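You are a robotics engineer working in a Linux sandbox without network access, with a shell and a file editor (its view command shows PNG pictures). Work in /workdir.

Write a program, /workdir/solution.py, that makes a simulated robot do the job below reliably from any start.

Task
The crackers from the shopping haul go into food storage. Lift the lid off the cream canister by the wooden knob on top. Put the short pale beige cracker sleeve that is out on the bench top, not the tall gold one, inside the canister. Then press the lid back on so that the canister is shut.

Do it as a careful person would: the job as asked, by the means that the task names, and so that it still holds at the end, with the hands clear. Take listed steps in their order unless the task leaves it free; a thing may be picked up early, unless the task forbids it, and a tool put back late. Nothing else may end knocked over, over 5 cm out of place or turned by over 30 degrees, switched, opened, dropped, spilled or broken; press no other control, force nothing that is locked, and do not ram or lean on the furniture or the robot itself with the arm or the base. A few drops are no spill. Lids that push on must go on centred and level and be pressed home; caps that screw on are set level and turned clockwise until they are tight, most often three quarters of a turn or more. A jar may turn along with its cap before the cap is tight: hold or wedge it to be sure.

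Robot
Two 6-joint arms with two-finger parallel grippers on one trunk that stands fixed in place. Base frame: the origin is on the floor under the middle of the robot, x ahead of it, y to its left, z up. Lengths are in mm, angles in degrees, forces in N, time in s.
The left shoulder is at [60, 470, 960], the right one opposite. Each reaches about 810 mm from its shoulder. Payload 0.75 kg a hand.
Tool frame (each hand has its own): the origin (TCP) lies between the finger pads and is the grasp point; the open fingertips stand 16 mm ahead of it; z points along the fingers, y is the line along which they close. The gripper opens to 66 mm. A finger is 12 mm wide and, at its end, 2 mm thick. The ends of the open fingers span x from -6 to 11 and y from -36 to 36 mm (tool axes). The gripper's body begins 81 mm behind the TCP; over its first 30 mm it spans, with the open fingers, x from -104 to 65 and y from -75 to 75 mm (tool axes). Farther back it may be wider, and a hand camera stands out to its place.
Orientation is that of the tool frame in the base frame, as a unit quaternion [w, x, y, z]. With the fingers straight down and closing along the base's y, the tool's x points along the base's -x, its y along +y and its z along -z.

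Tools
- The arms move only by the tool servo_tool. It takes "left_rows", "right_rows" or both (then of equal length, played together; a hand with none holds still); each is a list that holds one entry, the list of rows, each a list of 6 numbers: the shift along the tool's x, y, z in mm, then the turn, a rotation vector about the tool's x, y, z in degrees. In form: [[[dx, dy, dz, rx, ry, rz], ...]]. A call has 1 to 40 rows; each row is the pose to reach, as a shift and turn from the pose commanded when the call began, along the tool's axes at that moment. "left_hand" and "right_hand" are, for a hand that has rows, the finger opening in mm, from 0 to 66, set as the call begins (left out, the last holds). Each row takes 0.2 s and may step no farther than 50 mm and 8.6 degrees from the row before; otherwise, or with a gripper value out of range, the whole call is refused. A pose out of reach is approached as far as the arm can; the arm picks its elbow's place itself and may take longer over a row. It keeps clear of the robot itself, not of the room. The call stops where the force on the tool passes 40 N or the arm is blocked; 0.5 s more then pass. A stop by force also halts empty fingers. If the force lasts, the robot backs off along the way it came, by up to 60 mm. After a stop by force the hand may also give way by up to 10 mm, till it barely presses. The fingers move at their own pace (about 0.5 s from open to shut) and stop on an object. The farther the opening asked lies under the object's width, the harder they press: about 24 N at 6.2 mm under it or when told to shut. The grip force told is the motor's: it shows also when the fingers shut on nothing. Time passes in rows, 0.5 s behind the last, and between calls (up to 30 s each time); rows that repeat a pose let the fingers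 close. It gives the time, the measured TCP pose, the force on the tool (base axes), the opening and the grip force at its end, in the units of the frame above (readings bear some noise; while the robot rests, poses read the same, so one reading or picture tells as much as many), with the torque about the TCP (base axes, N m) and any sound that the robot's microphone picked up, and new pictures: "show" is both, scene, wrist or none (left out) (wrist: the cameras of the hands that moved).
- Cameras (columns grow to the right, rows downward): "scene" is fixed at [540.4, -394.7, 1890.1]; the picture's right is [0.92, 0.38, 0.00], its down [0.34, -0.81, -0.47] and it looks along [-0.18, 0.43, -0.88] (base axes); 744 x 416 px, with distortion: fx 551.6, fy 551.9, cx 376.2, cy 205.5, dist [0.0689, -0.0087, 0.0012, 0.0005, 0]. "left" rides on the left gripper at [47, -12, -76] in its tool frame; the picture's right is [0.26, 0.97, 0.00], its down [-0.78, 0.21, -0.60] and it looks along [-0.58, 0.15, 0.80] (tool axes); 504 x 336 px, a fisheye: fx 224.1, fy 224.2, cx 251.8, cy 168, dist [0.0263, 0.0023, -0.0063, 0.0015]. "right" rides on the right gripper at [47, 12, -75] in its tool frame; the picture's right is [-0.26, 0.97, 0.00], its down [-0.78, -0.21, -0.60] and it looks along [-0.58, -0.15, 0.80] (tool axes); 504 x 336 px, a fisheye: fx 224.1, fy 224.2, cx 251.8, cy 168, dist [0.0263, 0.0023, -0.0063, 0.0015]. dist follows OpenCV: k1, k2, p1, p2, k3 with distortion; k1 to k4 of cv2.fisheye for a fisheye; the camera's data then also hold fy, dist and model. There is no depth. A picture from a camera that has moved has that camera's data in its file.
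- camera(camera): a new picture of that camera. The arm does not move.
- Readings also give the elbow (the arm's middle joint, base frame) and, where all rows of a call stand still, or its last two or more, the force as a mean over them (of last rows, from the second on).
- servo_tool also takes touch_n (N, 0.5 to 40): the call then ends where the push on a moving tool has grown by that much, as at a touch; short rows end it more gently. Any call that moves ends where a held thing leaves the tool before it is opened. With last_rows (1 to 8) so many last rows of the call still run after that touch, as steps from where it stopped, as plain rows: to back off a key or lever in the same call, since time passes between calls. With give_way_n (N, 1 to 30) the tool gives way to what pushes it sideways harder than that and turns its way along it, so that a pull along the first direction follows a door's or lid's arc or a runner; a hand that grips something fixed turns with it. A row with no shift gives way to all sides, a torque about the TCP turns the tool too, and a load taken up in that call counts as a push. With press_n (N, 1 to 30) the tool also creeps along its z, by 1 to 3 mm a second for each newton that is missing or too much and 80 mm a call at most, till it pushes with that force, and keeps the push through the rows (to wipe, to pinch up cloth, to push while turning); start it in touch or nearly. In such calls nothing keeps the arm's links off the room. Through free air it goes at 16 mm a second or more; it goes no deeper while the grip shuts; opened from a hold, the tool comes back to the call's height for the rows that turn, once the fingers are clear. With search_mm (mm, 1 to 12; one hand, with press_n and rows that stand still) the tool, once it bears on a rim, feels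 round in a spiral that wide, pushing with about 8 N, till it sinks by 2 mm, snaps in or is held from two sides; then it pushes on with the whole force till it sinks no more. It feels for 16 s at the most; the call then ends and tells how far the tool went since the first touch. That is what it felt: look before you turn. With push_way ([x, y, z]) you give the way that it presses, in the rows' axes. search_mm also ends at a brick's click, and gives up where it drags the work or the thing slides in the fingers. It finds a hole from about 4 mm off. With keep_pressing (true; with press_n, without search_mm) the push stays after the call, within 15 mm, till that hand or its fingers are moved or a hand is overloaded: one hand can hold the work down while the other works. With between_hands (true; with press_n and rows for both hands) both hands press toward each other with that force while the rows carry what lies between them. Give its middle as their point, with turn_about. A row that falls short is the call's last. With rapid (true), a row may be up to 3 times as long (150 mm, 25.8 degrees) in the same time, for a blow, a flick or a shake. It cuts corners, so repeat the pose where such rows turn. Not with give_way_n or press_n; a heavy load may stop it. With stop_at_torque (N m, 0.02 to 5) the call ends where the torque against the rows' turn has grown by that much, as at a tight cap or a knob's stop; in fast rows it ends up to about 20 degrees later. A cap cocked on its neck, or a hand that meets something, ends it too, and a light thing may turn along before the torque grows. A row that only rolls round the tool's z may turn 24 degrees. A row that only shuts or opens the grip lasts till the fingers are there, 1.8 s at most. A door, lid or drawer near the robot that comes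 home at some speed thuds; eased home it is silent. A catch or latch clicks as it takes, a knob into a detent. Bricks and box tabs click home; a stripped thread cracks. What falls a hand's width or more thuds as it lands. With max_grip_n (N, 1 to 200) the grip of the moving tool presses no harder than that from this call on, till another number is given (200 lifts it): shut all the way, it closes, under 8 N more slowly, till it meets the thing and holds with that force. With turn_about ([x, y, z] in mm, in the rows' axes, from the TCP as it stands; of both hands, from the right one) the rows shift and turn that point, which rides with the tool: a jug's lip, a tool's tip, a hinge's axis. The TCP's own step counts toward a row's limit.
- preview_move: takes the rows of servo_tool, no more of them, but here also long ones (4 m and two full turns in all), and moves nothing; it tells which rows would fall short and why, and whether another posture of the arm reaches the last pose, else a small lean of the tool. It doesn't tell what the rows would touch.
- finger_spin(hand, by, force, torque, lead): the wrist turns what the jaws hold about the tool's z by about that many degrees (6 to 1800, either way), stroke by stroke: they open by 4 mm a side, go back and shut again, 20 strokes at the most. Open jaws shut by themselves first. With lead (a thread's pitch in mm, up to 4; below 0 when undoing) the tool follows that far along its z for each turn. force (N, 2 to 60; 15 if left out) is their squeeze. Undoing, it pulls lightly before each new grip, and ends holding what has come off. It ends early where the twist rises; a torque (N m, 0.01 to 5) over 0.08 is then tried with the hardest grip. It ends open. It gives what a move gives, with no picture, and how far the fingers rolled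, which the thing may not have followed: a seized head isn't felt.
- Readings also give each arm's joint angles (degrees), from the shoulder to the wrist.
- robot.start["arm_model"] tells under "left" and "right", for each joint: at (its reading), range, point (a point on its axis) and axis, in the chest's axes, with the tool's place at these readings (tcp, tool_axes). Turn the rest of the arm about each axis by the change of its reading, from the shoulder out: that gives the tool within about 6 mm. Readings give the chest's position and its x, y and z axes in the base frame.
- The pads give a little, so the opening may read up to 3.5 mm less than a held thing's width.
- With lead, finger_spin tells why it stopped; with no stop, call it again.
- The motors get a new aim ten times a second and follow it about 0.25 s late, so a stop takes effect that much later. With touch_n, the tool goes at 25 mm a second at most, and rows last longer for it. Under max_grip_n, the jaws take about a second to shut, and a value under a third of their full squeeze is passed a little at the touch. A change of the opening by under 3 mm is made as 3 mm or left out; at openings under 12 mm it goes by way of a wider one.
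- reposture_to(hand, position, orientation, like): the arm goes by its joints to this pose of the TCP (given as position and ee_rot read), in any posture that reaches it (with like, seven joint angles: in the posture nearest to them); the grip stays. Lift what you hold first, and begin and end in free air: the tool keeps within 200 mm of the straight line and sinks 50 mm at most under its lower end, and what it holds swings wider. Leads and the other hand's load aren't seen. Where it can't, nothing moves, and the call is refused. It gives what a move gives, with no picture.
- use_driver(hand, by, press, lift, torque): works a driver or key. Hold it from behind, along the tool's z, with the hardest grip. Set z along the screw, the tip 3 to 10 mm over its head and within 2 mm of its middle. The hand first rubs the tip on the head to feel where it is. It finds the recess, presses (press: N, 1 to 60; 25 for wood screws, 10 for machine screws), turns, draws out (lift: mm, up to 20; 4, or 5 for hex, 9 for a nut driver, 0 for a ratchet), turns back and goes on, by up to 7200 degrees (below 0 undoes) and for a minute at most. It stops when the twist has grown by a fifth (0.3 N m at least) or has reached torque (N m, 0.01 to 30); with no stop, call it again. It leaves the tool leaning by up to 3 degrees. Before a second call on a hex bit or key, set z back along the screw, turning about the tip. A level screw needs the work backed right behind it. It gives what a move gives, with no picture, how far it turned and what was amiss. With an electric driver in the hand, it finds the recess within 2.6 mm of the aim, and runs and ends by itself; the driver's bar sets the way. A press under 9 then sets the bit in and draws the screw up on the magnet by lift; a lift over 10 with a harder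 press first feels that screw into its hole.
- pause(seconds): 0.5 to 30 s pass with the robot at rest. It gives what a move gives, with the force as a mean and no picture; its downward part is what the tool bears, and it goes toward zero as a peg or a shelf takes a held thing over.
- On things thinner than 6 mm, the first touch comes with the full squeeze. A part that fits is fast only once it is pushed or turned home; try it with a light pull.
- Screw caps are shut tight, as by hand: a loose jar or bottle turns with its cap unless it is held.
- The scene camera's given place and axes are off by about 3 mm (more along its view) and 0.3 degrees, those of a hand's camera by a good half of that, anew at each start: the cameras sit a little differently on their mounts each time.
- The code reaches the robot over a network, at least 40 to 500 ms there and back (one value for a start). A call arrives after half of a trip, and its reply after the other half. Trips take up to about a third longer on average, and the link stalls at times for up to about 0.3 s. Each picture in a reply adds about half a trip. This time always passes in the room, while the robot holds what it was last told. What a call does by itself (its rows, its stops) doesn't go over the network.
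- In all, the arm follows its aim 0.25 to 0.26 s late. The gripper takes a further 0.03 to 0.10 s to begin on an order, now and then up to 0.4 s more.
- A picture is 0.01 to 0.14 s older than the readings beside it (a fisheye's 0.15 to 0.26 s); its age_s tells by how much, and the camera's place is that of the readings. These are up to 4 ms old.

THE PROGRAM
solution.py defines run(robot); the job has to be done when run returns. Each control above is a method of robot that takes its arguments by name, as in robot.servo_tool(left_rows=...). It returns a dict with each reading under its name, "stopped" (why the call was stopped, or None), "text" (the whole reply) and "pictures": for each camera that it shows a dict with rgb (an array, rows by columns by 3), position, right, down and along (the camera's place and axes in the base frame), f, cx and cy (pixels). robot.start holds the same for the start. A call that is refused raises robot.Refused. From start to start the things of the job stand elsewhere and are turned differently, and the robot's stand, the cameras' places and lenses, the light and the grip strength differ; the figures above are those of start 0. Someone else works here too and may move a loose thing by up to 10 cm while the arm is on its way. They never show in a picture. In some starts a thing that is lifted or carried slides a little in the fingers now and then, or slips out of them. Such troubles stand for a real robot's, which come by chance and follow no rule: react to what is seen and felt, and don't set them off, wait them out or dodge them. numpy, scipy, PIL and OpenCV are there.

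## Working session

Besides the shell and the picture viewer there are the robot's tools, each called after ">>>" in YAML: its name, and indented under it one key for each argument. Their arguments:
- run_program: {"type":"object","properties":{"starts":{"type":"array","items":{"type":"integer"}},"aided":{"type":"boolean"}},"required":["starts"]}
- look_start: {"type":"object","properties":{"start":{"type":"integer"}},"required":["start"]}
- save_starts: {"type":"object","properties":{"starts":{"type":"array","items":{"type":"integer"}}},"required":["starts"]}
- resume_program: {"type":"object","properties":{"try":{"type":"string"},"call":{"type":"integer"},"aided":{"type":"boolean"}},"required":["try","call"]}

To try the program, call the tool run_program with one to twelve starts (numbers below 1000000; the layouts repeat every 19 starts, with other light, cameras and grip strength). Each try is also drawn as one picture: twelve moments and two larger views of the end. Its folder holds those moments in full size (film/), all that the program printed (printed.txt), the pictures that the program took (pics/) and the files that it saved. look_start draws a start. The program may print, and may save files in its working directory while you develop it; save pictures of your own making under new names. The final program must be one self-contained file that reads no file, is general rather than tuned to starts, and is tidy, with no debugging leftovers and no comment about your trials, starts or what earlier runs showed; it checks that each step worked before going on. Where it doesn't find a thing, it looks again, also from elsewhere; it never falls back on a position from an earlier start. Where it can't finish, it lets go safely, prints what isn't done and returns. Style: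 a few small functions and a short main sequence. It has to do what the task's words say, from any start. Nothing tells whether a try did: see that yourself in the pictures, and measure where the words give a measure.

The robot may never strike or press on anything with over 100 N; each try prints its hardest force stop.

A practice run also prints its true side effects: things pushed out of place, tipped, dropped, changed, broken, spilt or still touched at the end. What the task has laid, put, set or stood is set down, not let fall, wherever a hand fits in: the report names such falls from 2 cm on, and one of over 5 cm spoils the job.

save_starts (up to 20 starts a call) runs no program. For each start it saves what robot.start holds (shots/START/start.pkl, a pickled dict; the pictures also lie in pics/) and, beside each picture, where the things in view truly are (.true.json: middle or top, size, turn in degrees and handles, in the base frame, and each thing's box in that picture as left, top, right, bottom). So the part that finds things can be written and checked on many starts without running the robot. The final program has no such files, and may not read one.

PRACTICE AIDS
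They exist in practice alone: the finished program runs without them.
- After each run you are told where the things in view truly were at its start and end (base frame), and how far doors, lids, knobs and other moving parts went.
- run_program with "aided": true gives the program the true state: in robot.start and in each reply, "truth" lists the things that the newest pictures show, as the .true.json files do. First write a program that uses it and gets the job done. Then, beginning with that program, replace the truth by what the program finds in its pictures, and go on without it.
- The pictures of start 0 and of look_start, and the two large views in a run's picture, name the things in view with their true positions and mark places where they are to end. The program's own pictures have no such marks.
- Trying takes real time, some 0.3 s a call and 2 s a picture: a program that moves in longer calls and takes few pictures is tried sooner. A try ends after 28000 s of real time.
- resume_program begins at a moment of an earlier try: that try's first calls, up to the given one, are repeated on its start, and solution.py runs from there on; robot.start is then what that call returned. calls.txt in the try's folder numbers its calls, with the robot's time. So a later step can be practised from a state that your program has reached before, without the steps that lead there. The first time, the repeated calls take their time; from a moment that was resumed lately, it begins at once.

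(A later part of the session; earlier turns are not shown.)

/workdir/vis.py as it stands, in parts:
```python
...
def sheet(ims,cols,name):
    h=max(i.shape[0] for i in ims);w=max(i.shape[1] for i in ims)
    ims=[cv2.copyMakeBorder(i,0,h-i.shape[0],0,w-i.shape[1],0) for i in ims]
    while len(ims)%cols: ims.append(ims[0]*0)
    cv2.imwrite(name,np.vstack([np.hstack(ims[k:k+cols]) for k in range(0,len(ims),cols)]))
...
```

View /workdir/start0/pics/000_scene.png

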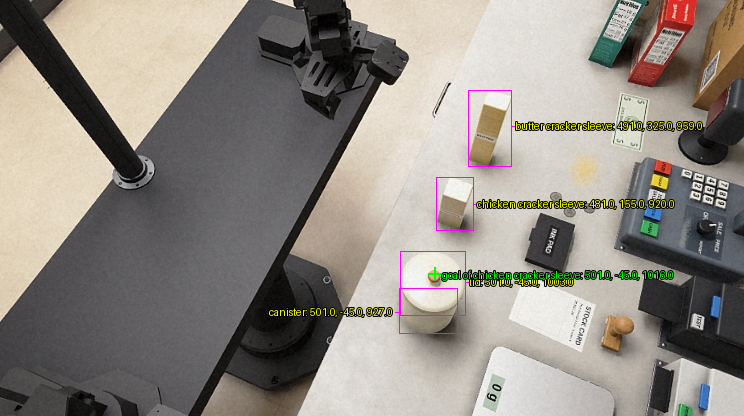

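```bash
cd /workdir; python -c "
import pickle,cv2,numpy as np
from vis import sheet
ims=[]
for i in range(19):
    s=pickle.load(open(f'shots/{i}/start.pkl','rb'))
    im=s['pictures']['scene']['rgb'][:,:,::-1].copy()
    im=cv2.resize(im,(496,278),interpolation=cv2.INTER_AREA)
    cv2.putText(im,str(i),(5,20),0,.7,(0,0,255),2)
    ims.append(im)
    print(i,s['pictures']['scene']['rgb'].shape,s['pictures']['scene']['position'],s['pictures']['scene']['f'],s['left_position'],s['right_position'])
sheet(ims,4,'view/all.png')
print(s.keys())
"; cat runs/006*/printed.txt | tail -70; ls runs
```

```text
0 (416, 744, 3) [ 540.4 -394.7 1890.1] 551.6 [260.2, 129.1, 1180.9] [300.3, -470.2, 1158.6]
1 (416, 744, 3) [ 102.8   94.5 2020.4] 551.6 [300.5, 469.5, 1158.1] [300.2, -470.0, 1158.1]
2 (416, 744, 3) [ 446.1  114.9 1811.3] 551.6 [262.4, 124.8, 1181.8] [265.6, -117.4, 1181.4]
3 (416, 744, 3) [ 254.6   92.3 1908.9] 551.6 [300.5, 470.5, 1178.9] [306.6, -178.6, 1181.9]
4 (416, 744, 3) [ 228.3  229.3 1775. ] 551.6 [269.5, 109.5, 1180.9] [265.6, -117.6, 1181.9]
5 (416, 744, 3) [ 412.5 -101.8 1814. ] 551.6 [268.2, 111.7, 1181.5] [304.8, -181.5, 1181.9]
6 (416, 744, 3) [   6.3   -3.1 1892.5] 551.6 [300.5, 470.0, 1158.4] [281.2, -215.6, 1182.6]
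7 (416, 744, 3) [  92.5  204.3 1857.5] 551.6 [300.6, 470.4, 1178.2] [266.6, -116.3, 1181.4]
8 (416, 744, 3) [ 119.8  142.5 1912.7] 551.6 [300.4, 470.4, 1178.7] [266.2, -115.2, 1181.5]
9 (416, 744, 3) [ 186.7 -218.  1910.4] 551.6 [257.9, 134.3, 1181.9] [300.5, -470.5, 1158.4]
10 (416, 744, 3) [ -19.3  167.8 1900.7] 551.6 [301.0, 470.5, 1177.8] [287.9, -206.9, 1181.7]
11 (416, 744, 3) [ 116.    67.5 1935.3] 551.6 [300.4, 470.4, 1178.8] [272.5, -226.2, 1183.0]
12 (416, 744, 3) [  26.2  305.  1886.7] 551.6 [300.8, 470.0, 1176.8] [262.1, -124.0, 1182.1]
13 (416, 744, 3) [ 699.2   95.1 1852.8] 551.6 [300.7, 469.8, 1177.5] [268.9, -109.9, 1180.9]
14 (416, 744, 3) [ 268.6  415.5 1900.5] 551.6 [300.7, 469.9, 1176.8] [270.7, -104.7, 1180.6]
15 (416, 744, 3) [ 531.4  144.6 1941.2] 551.6 [300.3, 470.1, 1177.9] [261.5, -125.7, 1182.1]
16 (416, 744, 3) [ 308.2   39.2 1935.3] 551.6 [300.2, 470.1, 1176.6] [267.1, -114.1, 1181.4]
17 (416, 744, 3) [ 573.9  -61.9 1808. ] 551.6 [263.9, 120.4, 1181.3] [306.6, -177.8, 1181.9]
18 (416, 744, 3) [  53.    41.8 1775.9] 551.6 [306.0, 178.7, 1182.3] [264.0, -121.3, 1181.3]
dict_keys(['stopped', 'text', 't', 'left_position', 'left_ee_rot', 'left_ft_force', 'left_torque', 'left_grip_width', 'left_finger_force', 'left_joint angles', 'left_elbow', 'right_position', 'right_ee_rot', 'right_ft_force', 'right_torque', 'right_grip_width', 'right_finger_force', 'right_joint angles', 'right_elbow', 'chest position', 'chest axes', 'pictures', 'arm_model'])
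2 park pos [ 328.5 -299.  1154.2] err None F [11.3, 3.0, 8.7] w 66.0 | lid [501.0, -45.0, 1003.0] 0 can [501.0, -45.0, 927.0] 0  
3 hover pos [ 503.   -46.3 1088.7] err [ 2.  -1.3  7.7] F [-21.2, -17.9, -12.6] w 66.0 | lid [501.0, -45.0, 1003.0] 0 can [501.0, -45.0, 927.0] 0  
   seen [498.3 -39.8 990.2] [ 4.3  2.  -0. ] 0.97 0.95
4 hover2 pos [ 500.5  -46.3 1055.2] err [-1.2  1.   0.3] F [23.6, 19.4, 7.4] w 66.0 | lid [501.0, -45.0, 1003.0] 0 can [501.0, -45.0, 927.0] 0  
5 hover2 pos [ 502.1  -47.4 1055.3] err [ 0.4 -0.1  0.4] F [22.7, 18.1, 6.4] w 66.0 | lid [501.0, -45.0, 1003.0] 0 can [501.0, -45.0, 927.0] 0  
   seen [503.6 -48.1 991.1] [-0.  -0.1 -0. ] 1.0 0.83
6 down pos [ 503.9  -48.5 1032.4] err [ 0.4 -0.4  0.3] F [22.7, 18.5, 5.1] w 66.0 | lid [501.0, -45.0, 1003.0] 0 can [501.0, -45.0, 927.0] 0  
   seen [503.9 -48.6 991.5] [-0.  -0.1  0. ] 0.99 0.76
7 grip pos [ 503.7  -48.8 1032.8] err None F [20.7, 17.3, 3.6] w 18.5 | lid [503.0, -46.0, 1005.0] 1 can [503.0, -46.0, 927.0] 0  ['heard: pop']
   seen [505.4 -50.1 993. ] [0.5 0.7 0. ] 0.98 0.49
=== offset [0, 0, 0]
8 lift pos [ 504.6  -50.2 1068. ] err [ 0.9 -1.4  0.2] F [-21.3, -15.0, -10.3] w 18.5 | lid [505.0, -48.0, 1040.0] 0 can [503.0, -47.0, 927.0] 0  
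   seen [ 506.6  -51.4 1028.5] [0.1 0.  0. ] 1.0 0.48
9 align pos [ 503.3  -48.7 1049.6] err [ 0.7  0.5 -3.4] F [24.6, 18.1, 6.3] w 18.5 | lid [503.0, -47.0, 1022.0] 0 can [503.0, -47.0, 927.0] 0  
10 align pos [ 503.   -48.9 1054. ] err [0.4 0.3 1. ] F [1.6, 0.0, -9.0] w 18.5 | lid [503.0, -47.0, 1026.0] 0 can [503.0, -47.0, 927.0] 0  
11 align pos [ 502.3  -49.6 1052.9] err [-0.3 -0.4 -0.1] F [11.6, 8.5, -1.6] w 18.5 | lid [502.0, -48.0, 1025.0] 0 can [503.0, -47.0, 927.0] 0  
12 dz 14 pos [ 502.5  -49.6 1048.2] err None F [22.0, 17.1, 4.9] w 18.5 | lid [502.0, -48.0, 1020.0] 0 can [503.0, -47.0, 927.0] 0  
13 dz 8 pos [ 501.5  -48.8 1044.7] err None F [20.6, 16.5, 7.3] w 18.5 | lid [501.0, -47.0, 1017.0] 1 can [503.0, -47.0, 927.0] 0  
14 dz 2 pos [ 502.3  -49.8 1032.8] err None F [-6.2, -5.9, 0.1] w 18.5 | lid [502.0, -48.0, 1005.0] 1 can [502.0, -48.0, 927.0] 0  
15 dz -4 pos [ 504.   -48.2 1030.2] err None F [11.7, 9.9, 13.9] w 18.5 | lid [503.0, -46.0, 1003.0] 1 can [503.0, -46.0, 927.0] 0  ['heard: snap']
16 dz -10 pos [ 504.6  -47.8 1030.5] err None F [9.7, 7.6, 13.6] w 18.4 | lid [504.0, -46.0, 1003.0] 1 can [504.0, -46.0, 927.0] 0  
=== offset [2, 0, 0]
17 lift pos [ 505.   -48.9 1064.1] err [ 0.4 -1.1 -1.4] F [-20.1, -16.1, -10.3] w 18.4 | lid [505.0, -47.0, 1037.0] 1 can [504.0, -47.0, 927.0] 0  ['heard: pop']
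   seen [ 507.5  -50.6 1025. ] [-0.1 -0.6 -0. ] 0.98 0.5
18 align pos [ 506.7  -49.4 1051.3] err [ 0.7 -0.5 -0.8] F [-4.9, -3.4, 3.1] w 18.4 | lid [506.0, -48.0, 1024.0] 0 can [504.0, -47.0, 927.0] 0  
19 dz 14 pos [ 505.9  -49.2 1045.2] err None F [22.7, 18.7, 6.1] w 18.4 | lid [505.0, -47.0, 1017.0] 1 can [504.0, -47.0, 927.0] 0  
20 dz 8 pos [ 505.8  -49.7 1045.1] err None F [11.5, 8.2, 0.8] w 18.4 | lid [505.0, -47.0, 1017.0] 1 can [504.0, -47.0, 927.0] 0  
21 dz 2 pos [ 506.3  -48.7 1032.3] err None F [-0.3, 0.3, 4.7] w 18.4 | lid [506.0, -47.0, 1005.0] 0 can [506.0, -47.0, 927.0] 0  
22 dz -4 pos [ 507.7  -47.6 1030.2] err None F [13.8, 10.2, 14.6] w 18.4 | lid [506.0, -45.0, 1003.0] 0 can [506.0, -45.0, 927.0] 0  ['heard: snap']
23 dz -10 pos [ 508.5  -47.2 1029.9] err None F [15.5, 10.8, 17.0] w 18.4 | lid [507.0, -45.0, 1003.0] 0 can [507.0, -45.0, 927.0] 0  
=== offset [0, 3, 0]
24 lift pos [ 507.2  -46.7 1065.1] err [-1.3  0.5  0.2] F [-19.7, -16.0, -10.8] w 18.4 | lid [507.0, -45.0, 1038.0] 0 can [506.0, -45.0, 927.0] 0  ['heard: pop']
   seen [ 509.1  -48.2 1026.1] [ 0.1 -0.2  0. ] 0.98 0.49
25 align pos [ 506.5  -43.8 1050.4] err [ 0.3 -0.1 -1.7] F [4.8, 2.3, 6.5] w 18.4 | lid [506.0, -42.0, 1023.0] 0 can [506.0, -45.0, 927.0] 0  
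26 align pos [ 506.1  -43.6 1051.6] err [-0.1  0.1 -0.5] F [-18.5, -13.3, -9.4] w 18.4 | lid [506.0, -41.0, 1024.0] 0 can [506.0, -45.0, 927.0] 0  
27 dz 14 pos [ 504.2  -41.5 1047.9] err None F [24.1, 17.3, 5.7] w 18.4 | lid [503.0, -39.0, 1020.0] 0 can [506.0, -45.0, 927.0] 0  
28 dz 8 pos [ 505.   -42.9 1045. ] err None F [20.9, 17.2, 5.8] w 18.4 | lid [504.0, -40.0, 1017.0] 1 can [506.0, -45.0, 927.0] 0  
29 dz 2 pos [ 505.9  -42.  1042.8] err None F [3.0, 3.3, 11.1] w 18.2 | lid [505.0, -40.0, 1016.0] 2 can [507.0, -45.0, 928.0] 0  
30 dz -4 pos [ 506.3  -41.5 1035.9] err None F [-8.7, -6.1, 1.2] w 18.0 | lid [506.0, -41.0, 1010.0] 9 can [507.0, -46.0, 927.0] 0  
31 dz -10 pos [ 507.4  -41.4 1035.4] err None F [11.6, 9.9, 18.4] w 17.9 | lid [507.0, -41.0, 1010.0] 9 can [508.0, -45.0, 927.0] 0  
=== offset [-4, 0, 0]
32 lift pos [ 508.6  -41.3 1066.6] err [ 1.2  0.1 -3.8] F [-17.1, -11.7, -9.7] w 17.9 | lid [509.0, -41.0, 1041.0] 9 can [509.0, -45.0, 927.0] 0  
   seen [ 513.2  -44.2 1019.2] [-5.7 -3.6  0.1] 0.61 0.49
33 align pos [ 504.   -44.  1053.9] err [-0.6  1.3  3.3] F [20.6, 15.6, 3.0] w 17.9 | lid [502.0, -41.0, 1026.0] 4 can [509.0, -45.0, 927.0] 0  
34 align pos [ 504.1  -45.6 1051.6] err [-0.5 -0.3  1. ] F [21.9, 17.4, 4.2] w 17.9 | lid [501.0, -43.0, 1024.0] 3 can [509.0, -45.0, 927.0] 0  
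35 align pos [ 505.1  -46.6 1051.1] err [ 0.5 -1.3  0.5] F [14.3, 11.0, -0.4] w 17.9 | lid [502.0, -44.0, 1023.0] 4 can [509.0, -45.0, 927.0] 0  
36 dz 14 pos [ 506.1  -46.1 1046.9] err None F [5.0, 3.2, 7.0] w 17.9 | lid [503.0, -43.0, 1019.0] 3 can [509.0, -45.0, 928.0] 1  
37 dz 8 pos [ 506.6  -44.9 1045.3] err None F [12.3, 6.9, 13.8] w 17.9 | lid [504.0, -41.0, 1018.0] 1 can [510.0, -43.0, 929.0] 1  
38 dz 2 pos [ 506.7  -44.9 1044.3] err None F [13.4, 8.6, 16.1] w 18.0 | lid [504.0, -41.0, 1017.0] 1 can [510.0, -42.0, 928.0] 0  
39 dz -4 pos [ 505.8  -45.7 1043.9] err None F [16.2, 8.6, 17.0] w 18.0 | lid [503.0, -42.0, 1016.0] 1 can [510.0, -42.0, 927.0] 0  
40 dz -10 pos [ 506.7  -44.1 1043.6] err None F [7.4, 3.4, 18.1] w 17.9 | lid [504.0, -40.0, 1016.0] 1 can [511.0, -41.0, 927.0] 0  
=== offset [0, -6, 0]
41 lift pos [ 504.6  -42.8 1082.4] err [-2.1  1.3  3.8] F [0.5, 0.2, -8.5] w 17.9 | lid [503.0, -38.0, 1054.0] 1 can [512.0, -40.0, 927.0] 0  
   seen [ 507.3  -44.7 1044. ] [-0.3 -1.  -0. ] 0.96 0.48
42 align pos [ 513.5  -51.  1056.5] err [-0.1 -0.2  3.1] F [1.0, 1.4, 5.2] w 17.9 | lid [511.0, -46.0, 1029.0] 1 can [512.0, -40.0, 927.0] 0  
43 align pos [ 514.   -50.4 1054.2] err [0.4 0.4 0.8] F [-19.0, -13.0, -5.3] w 17.9 | lid [511.0, -46.0, 1026.0] 1 can [512.0, -40.0, 927.0] 0  
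44 dz 14 pos [ 513.8  -51.5 1044.7] err None F [-14.3, -8.5, -2.6] w 17.9 | lid [511.0, -47.0, 1017.0] 0 can [512.0, -40.0, 927.0] 0  
45 dz 8 pos [ 514.5  -50.6 1044.3] err None F [5.5, 3.7, 10.7] w 17.9 | lid [511.0, -46.0, 1017.0] 0 can [512.0, -39.0, 927.0] 0  
46 dz 2 pos [ 515.7  -49.7 1044.2] err None F [12.8, 8.3, 14.0] w 17.9 | lid [512.0, -44.0, 1016.0] 2 can [513.0, -37.0, 927.0] 0  
47 dz -4 pos [ 516.5  -49.8 1043.4] err None F [9.7, 7.7, 14.7] w 17.9 | lid [513.0, -44.0, 1016.0] 3 can [513.0, -37.0, 927.0] 0  
48 dz -10 pos [ 516.1  -50.6 1043.2] err None F [15.1, 8.9, 20.3] w 17.9 | lid [512.0, -44.0, 1016.0] 4 can [513.0, -36.0, 927.0] 0  
002_start18
003_start0
004_start0
005_start0
005_start3
005_start6
006_start0
```

View /workdir/view/all.png

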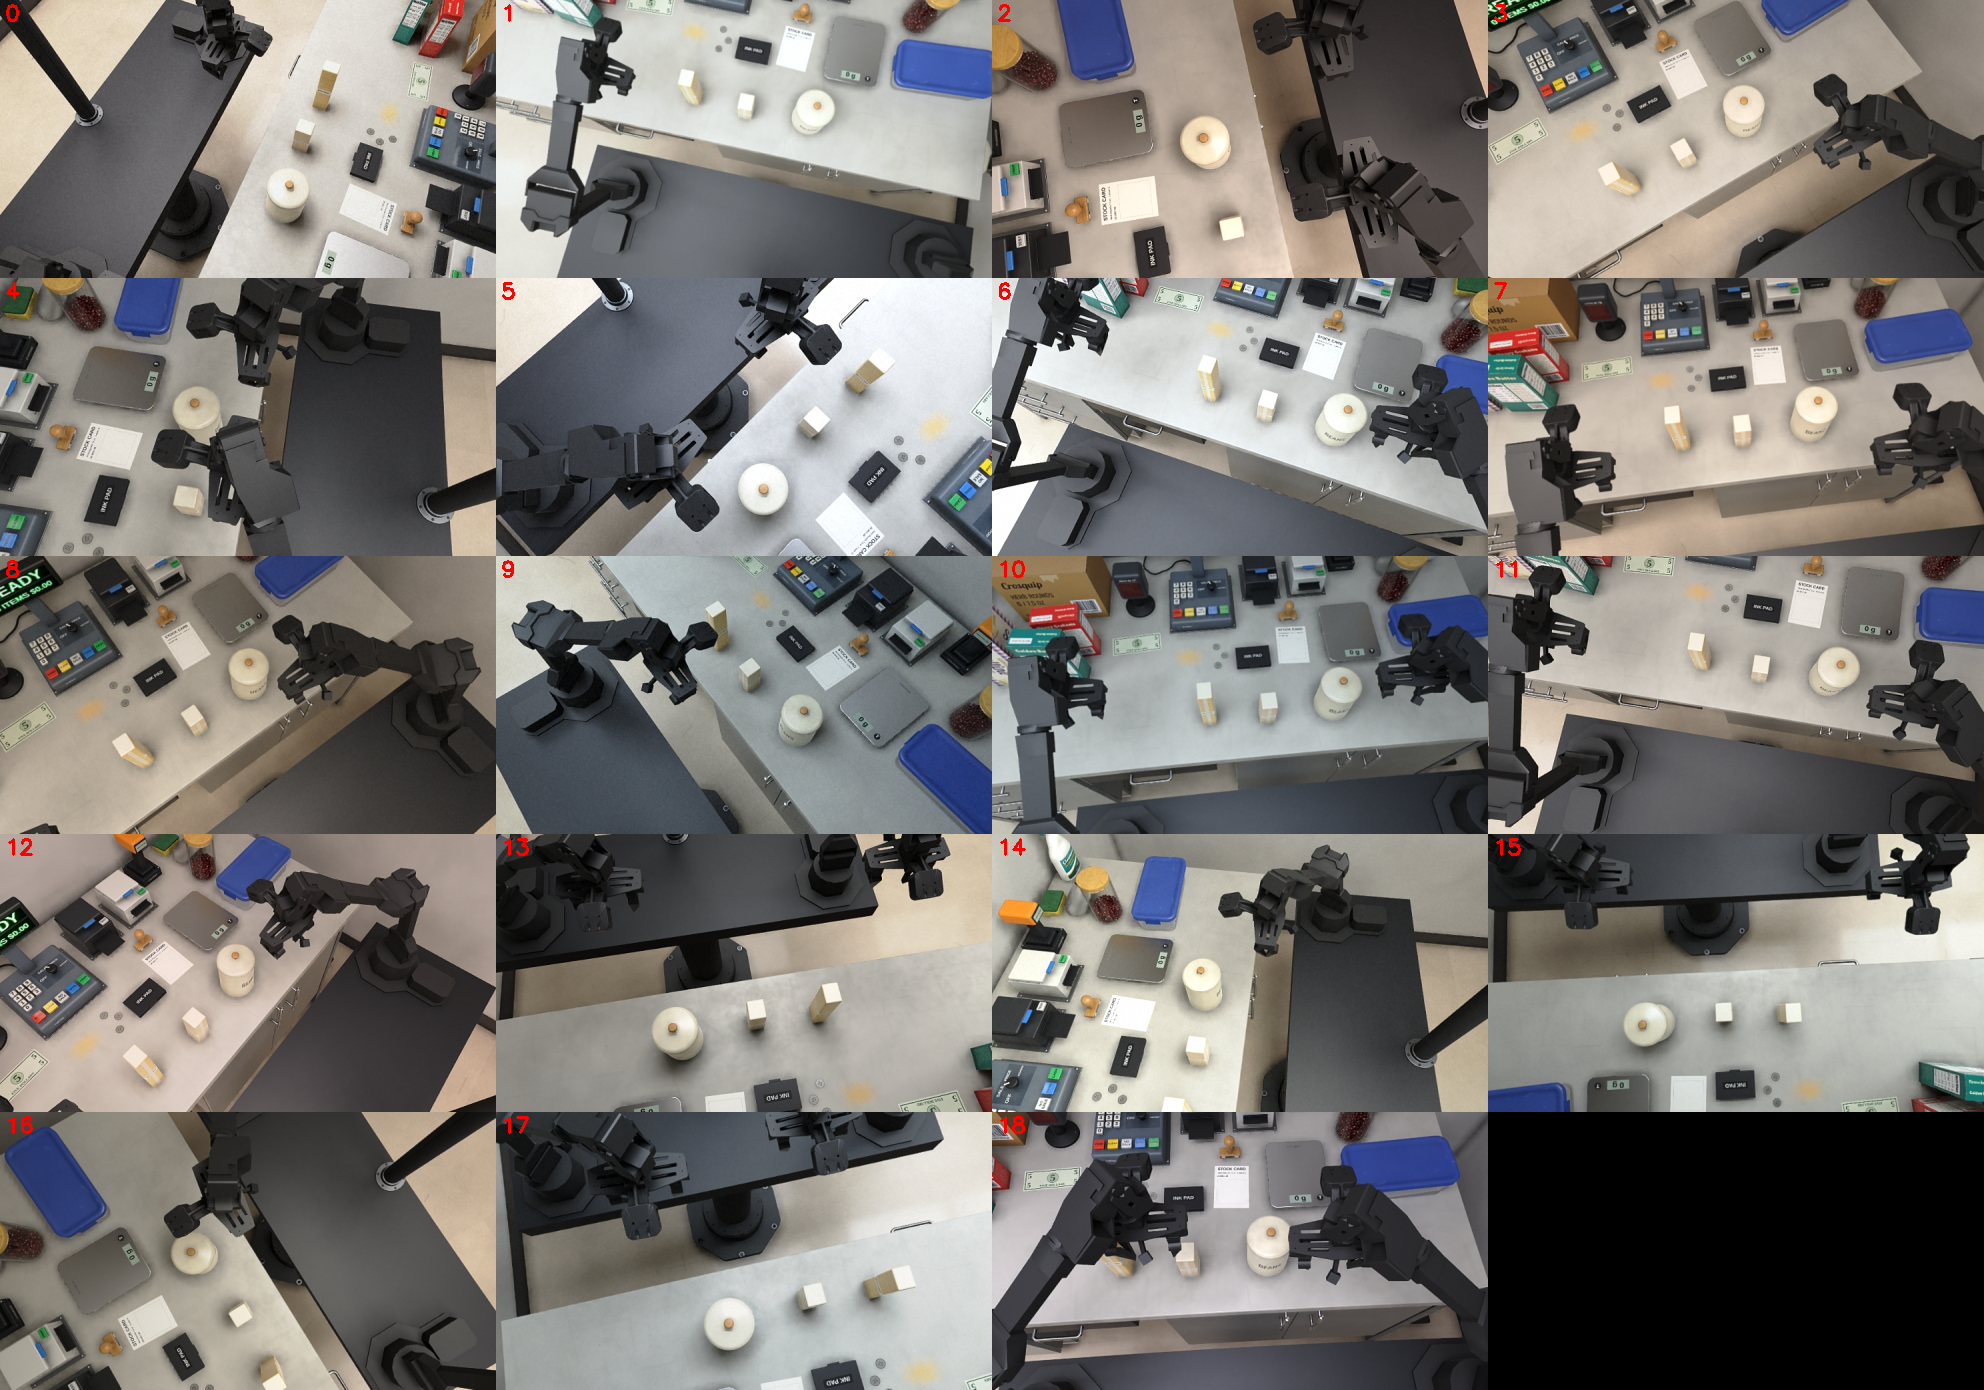

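```bash
cd /workdir; python -c "
import pickle,glob,numpy as np
np.set_printoptions(precision=1,suppress=True,linewidth=200)
rows=[]
for f in sorted(glob.glob('runs/*/log.pkl')):
    L=pickle.load(open(f,'rb'))
    for l in L[1:]:
        if l.get('call')!='servo_tool': continue
        for h in ('left','right'):
            if h+'_rows' in l['args']:
                rows.append((l[h+'_joint angles'][3],np.linalg.norm(l[h+'_ft_force']),l['stopped'] is not None))
                if l['stopped']: print(f,h,l['stopped'],l[h+'_joint angles'])
rows=np.array(rows)
for a in range(10,130,10):
    m=(rows[:,0]>=a)&(rows[:,0]<a+10)
    if m.any(): print(a,m.sum(),np.sort(rows[m,1])[::-1][:8])
s=pickle.load(open('shots/0/start.pkl','rb'))
for k,v in s['arm_model']['left'].items(): print(k,np.array(v).round(2).tolist())
print(L[8]['text'])
"
```

```text
10 2 [14.1  8.7]
20 2 [26.9 21.7]
30 6 [33.  32.7 32.6 32.  30.5 27.5]
40 24 [35.  33.5 33.1 32.3 32.3 31.9 31.7 31.6]
50 53 [31.4 31.2 30.4 30.3 30.3 30.2 30.  29.8]
60 36 [29.7 28.3 28.  26.8 26.4 26.  25.4 25. ]
70 15 [23.2 22.6 21.6 21.5 21.5 20.4 20.4 19.9]
80 12 [22.2 21.3 19.5 18.2 18.  17.4 17.3 16.8]
90 28 [19.9 19.3 19.  19.  18.8 18.4 18.3 18.2]
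100 10 [19.1 17.3 17.  16.4 15.6 14.7 14.6 12.3]
110 7 [15.  14.8 14.1 13.8  8.4  4.9  2.7]
120 6 [15.4 15.3 15.  13.2 10.1  8. ]
at [59.6, 15.32, 0.01, 45.28, -0.01, 120.17, 59.46]
range [[-175.0, 175.0], [-104.0, 70.0], [0.0, 0.0], [2.0, 178.0], [-175.0, 175.0], [-105.0, 126.0], [-175.0, 175.0]]
point [[60.0, 470.0, -48.0], [60.0, 470.0, 0.0], [60.0, 470.0, 0.0], [129.2, 352.1, 273.6], [217.3, 201.8, 371.8], [261.4, 126.7, 420.9], [260.7, 127.9, 316.1]]
axis [[0.0, 0.0, -1.0], [0.86, 0.51, 0.0], [0.0, 0.0, 0.0], [0.86, 0.51, 0.0], [-0.44, 0.75, -0.49], [0.86, 0.51, 0.0], [0.01, -0.01, 1.0]]Traceback (most recent call last):
  File "<string>", line 18, in <module>
    for k,v in s['arm_model']['left'].items(): print(k,np.array(v).round(2).tolist())
                                                       ~~~~~~~~~~~~~~~~~^^^
numpy._core._exceptions._UFuncOutputCastingError: Cannot cast ufunc 'multiply' output from dtype('float64') to dtype('bool') with casting rule 'same_kind'
```

```bash
cd /workdir; python -c "
import pickle,cv2
from vis import sheet
L=pickle.load(open('runs/006_start0/log.pkl','rb'))
M=pickle.load(open('runs/005_start3/log.pkl','rb'))
N=pickle.load(open('runs/004_start0/log.pkl','rb'))
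ims=[L[3]['pictures']['right'],L[6]['pictures']['right'],L[41]['pictures']['right'],M[35]['pictures']['left'],M[40]['pictures']['left'],N[22]['pictures']['left']]
sheet([i['rgb'][:,:,::-1] for i in ims],3,'view/a.png')
"
```

```text
(no output)
```

View /workdir/view/a.png

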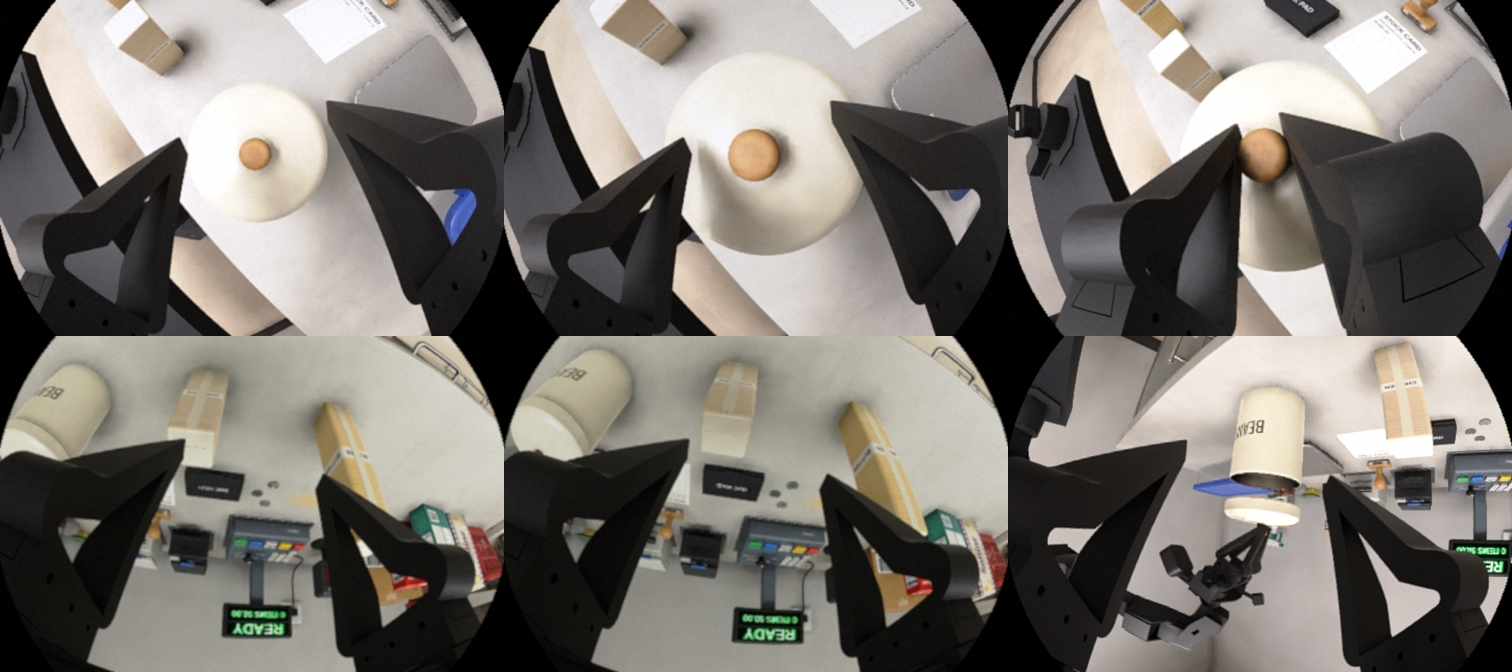

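```bash
cd /workdir; python -c "
import pickle,numpy as np
s=pickle.load(open('shots/0/start.pkl','rb'))
for k,v in s['arm_model']['right'].items(): print(k,v)
L=pickle.load(open('runs/006_start0/log.pkl','rb'))
print(L[7]['text']); print(L[7].keys()); print(L[7]['right_joint angles'])
print(L[8]['truth'])
"; cat runs/006*/calls.txt | head -12 | cut -c1-250
```

```text
at [-0.06, -19.26, 0.0, 90.7, 0.05, 108.96, 0.09]
range [[-175.0, 175.0], [-104.0, 70.0], [0.0, 0.0], [2.0, 178.0], [-175.0, 175.0], [-105.0, 126.0], [-175.0, 175.0]]
point [[60.0, -470.0, -48.1], [60.0, -470.0, 0.0], [60.0, -470.0, 0.0], [17.2, -470.0, 302.8], [206.8, -470.2, 366.5], [301.6, -470.2, 398.4], [300.9, -470.2, 293.6]]
axis [[0.0, 0.0, 1.0], [0.001, 1.0, 0.0], [0.0, 0.0, 0.0], [0.001, 1.0, 0.0], [0.948, -0.001, 0.3183], [0.0007, 1.0, 0.0009], [-0.007, 0.0009, -1.0]]
slides [False, False, False, False, False, False, False]
tcp [300.3, -470.1, 198.6]
tool_axes [[-1.0, 0.003, 0.0062], [0.003, 1.0, 0.0008], [-0.0062, 0.0009, -1.0]]
t: 25.4
left_position: [297.5, 473.4, 1180.2]
left_ee_rot: [0.008, 0.0, 1.0, -0.01]
left_ft_force: [4.4, -0.6, 2.4]
left_mean force: [4.27, -0.42, 2.79]
left_torque: [0.05, 0.12, 0.01]
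left_grip_width: 66.0
left_finger_force: 0.2
left_joint angles: [-1.7, -19.0, 0.0, 86.1, 1.2, 112.2, -1.3]
left_elbow: [17.9, 468.9, 1263.1]
right_position: [503.7, -48.8, 1032.8]
right_ee_rot: [-0.185, 0.819, 0.481, 0.251]
right_ft_force: [20.7, 17.3, 3.6]
right_mean force: [20.39, 17.22, 4.28]
right_torque: [-0.13, -0.03, -0.03]
right_grip_width: 18.5
right_finger_force: 24.1
right_joint angles: [38.2, 30.9, 0.0, 57.7, 19.1, 59.9, 152.4]
right_elbow: [220.9, -343.1, 1187.0]
right joints allow a turn about the tool's z of: [20.0, -320.0]
chest position: [-0.1, -0.1, 960.2]
chest axes: [[1.0, 0.0, 0.0], [0.0, 1.0, 0.0], [0.0, 0.0, 1.0]]
heard: pop
dict_keys(['stopped', 'text', 't', 'left_position', 'left_ee_rot', 'left_ft_force', 'left_mean force', 'left_torque', 'left_grip_width', 'left_finger_force', 'left_joint angles', 'left_elbow', 'right_position', 'right_ee_rot', 'right_ft_force', 'right_mean force', 'right_torque', 'right_grip_width', 'right_finger_force', 'right_joint angles', 'right_elbow', "right joints allow a turn about the tool's z of", 'chest position', 'chest axes', 'heard', 'truth', 'pictures', 'call', 'args'])
[38.2, 30.9, 0.0, 57.7, 19.1, 59.9, 152.4]
[{'name': 'canister', 'centre': [503.0, -47.0, 927.0], 'size': [106.0, 106.0, 135.0], 'yaw': -90.0, 'tilt': 0, 'foot_top_z': [860.0, 995.0]}, {'name': 'chicken cracker sleeve', 'centre': [481.0, 155.0, 920.0], 'size': [44.0, 49.0, 120.0], 'yaw': -90.0, 'tilt': 0, 'foot_top_z': [860.0, 980.0]}, {'name': 'lid', 'centre': [505.0, -48.0, 1040.0], 'size': [112.0, 112.0, 44.0], 'yaw': -91.0, 'tilt': 0, 'foot_top_z': [1018.0, 1062.0], 'handles': [[505.0, -48.0, 1058.0]]}, {'name': 'stock card', 'centre': [725.0, 40.0, 860.0], 'size': [100.0, 140.0, 0.0], 'yaw': -93.0, 'tilt': 0, 'foot_top_z': [860.0, 860.0]}, {'name':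 'bench scale', 'centre': [750.0, -150.0, 869.0], 'size': [170.0, 220.0, 18.0], 'yaw': -90.0, 'tilt': 0, 'foot_top_z': [860.0, 878.0]}, {'name': 'clip', 'centre': [712.0, -265.0, 928.0], 'handles': [[712.0, -264.0, 918.0]], 'moves': 'turns', 'axis': [1.0, 0.05, 0.0], 'pivot': [712.0, -264.0, 939.0], 'now': 0.0, 'shut_open': [0.0, 100.0]}, {'name': 'butter cracker sleeve', 'centre': [491.0, 325.0, 959.0], 'size': [38.0, 47.0, 198.0], 'yaw': -90.0, 'tilt': 0, 'foot_top_z': [860.0, 1058.0]}, {'name': 'ink pad lid', 'centre': [683.0, 175.0, 876.0], 'handles': [[644.0, 175.0, 877.0]], 'moves': 'turns', 'axis': [0.0, 1.0, 0.0], 'pivot': [720.0, 175.0, 869.0], 'now': -0.0, 'shut_open': [0.0, 180.0]}, {'name': 'ink pad', 'centre': [684.0, 175.0, 865.0], 'size': [110.0, 72.0, 11.0], 'yaw': -90.0, 'tilt': 0, 'foot_top_z': [860.0, 871.0]}, {'name': 'rubber stamp', 'centre': [835.0, 40.0, 899.0], 'size': [62.0, 32.0, 78.0], 'yaw': -90.0, 'tilt': 0, 'foot_top_z': [860.0, 938.0], 'handles': [[835.0, 40.0, 921.0]]}, {'name': 'coin', 'centre': [705.0, 265.0, 861.0], 'size': [24.0, 24.0, 2.0], 'yaw': 110.0, 'tilt': 0, 'foot_top_z': [860.0, 862.0]}, {'name': 'coin', 'centre': [670.0, 290.0, 861.0], 'size': [24.0, 24.0, 2.0], 'yaw': 60.0, 'tilt': 0, 'foot_top_z': [860.0, 862.0]}, {'name': 'large food tub lid', 'centre': [720.0, -410.0, 936.0], 'size': [290.0, 150.0, 17.0], 'yaw': -87.0, 'tilt': 0, 'foot_top_z': [928.0, 945.0]}, {'name': 'print key', 'centre': [939.0, -76.0, 947.0], 'moves': 'slides', 'axis': [0.0, 0.0, -1.0], 'now': -0.0, 'shut_open': [0.0, 3.0]}]
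1 5.0 s servo_tool
2 12.5 s servo_tool
3 17.1 s servo_tool
4 19.6 s servo_tool
5 20.9 s servo_tool
6 23.1 s servo_tool
7 25.4 s servo_tool
8 28.2 s servo_tool
9 30.1 s servo_tool
10 31.4 s servo_tool
11 32.8 s servo_tool
12 34.8 s servo_tool
```

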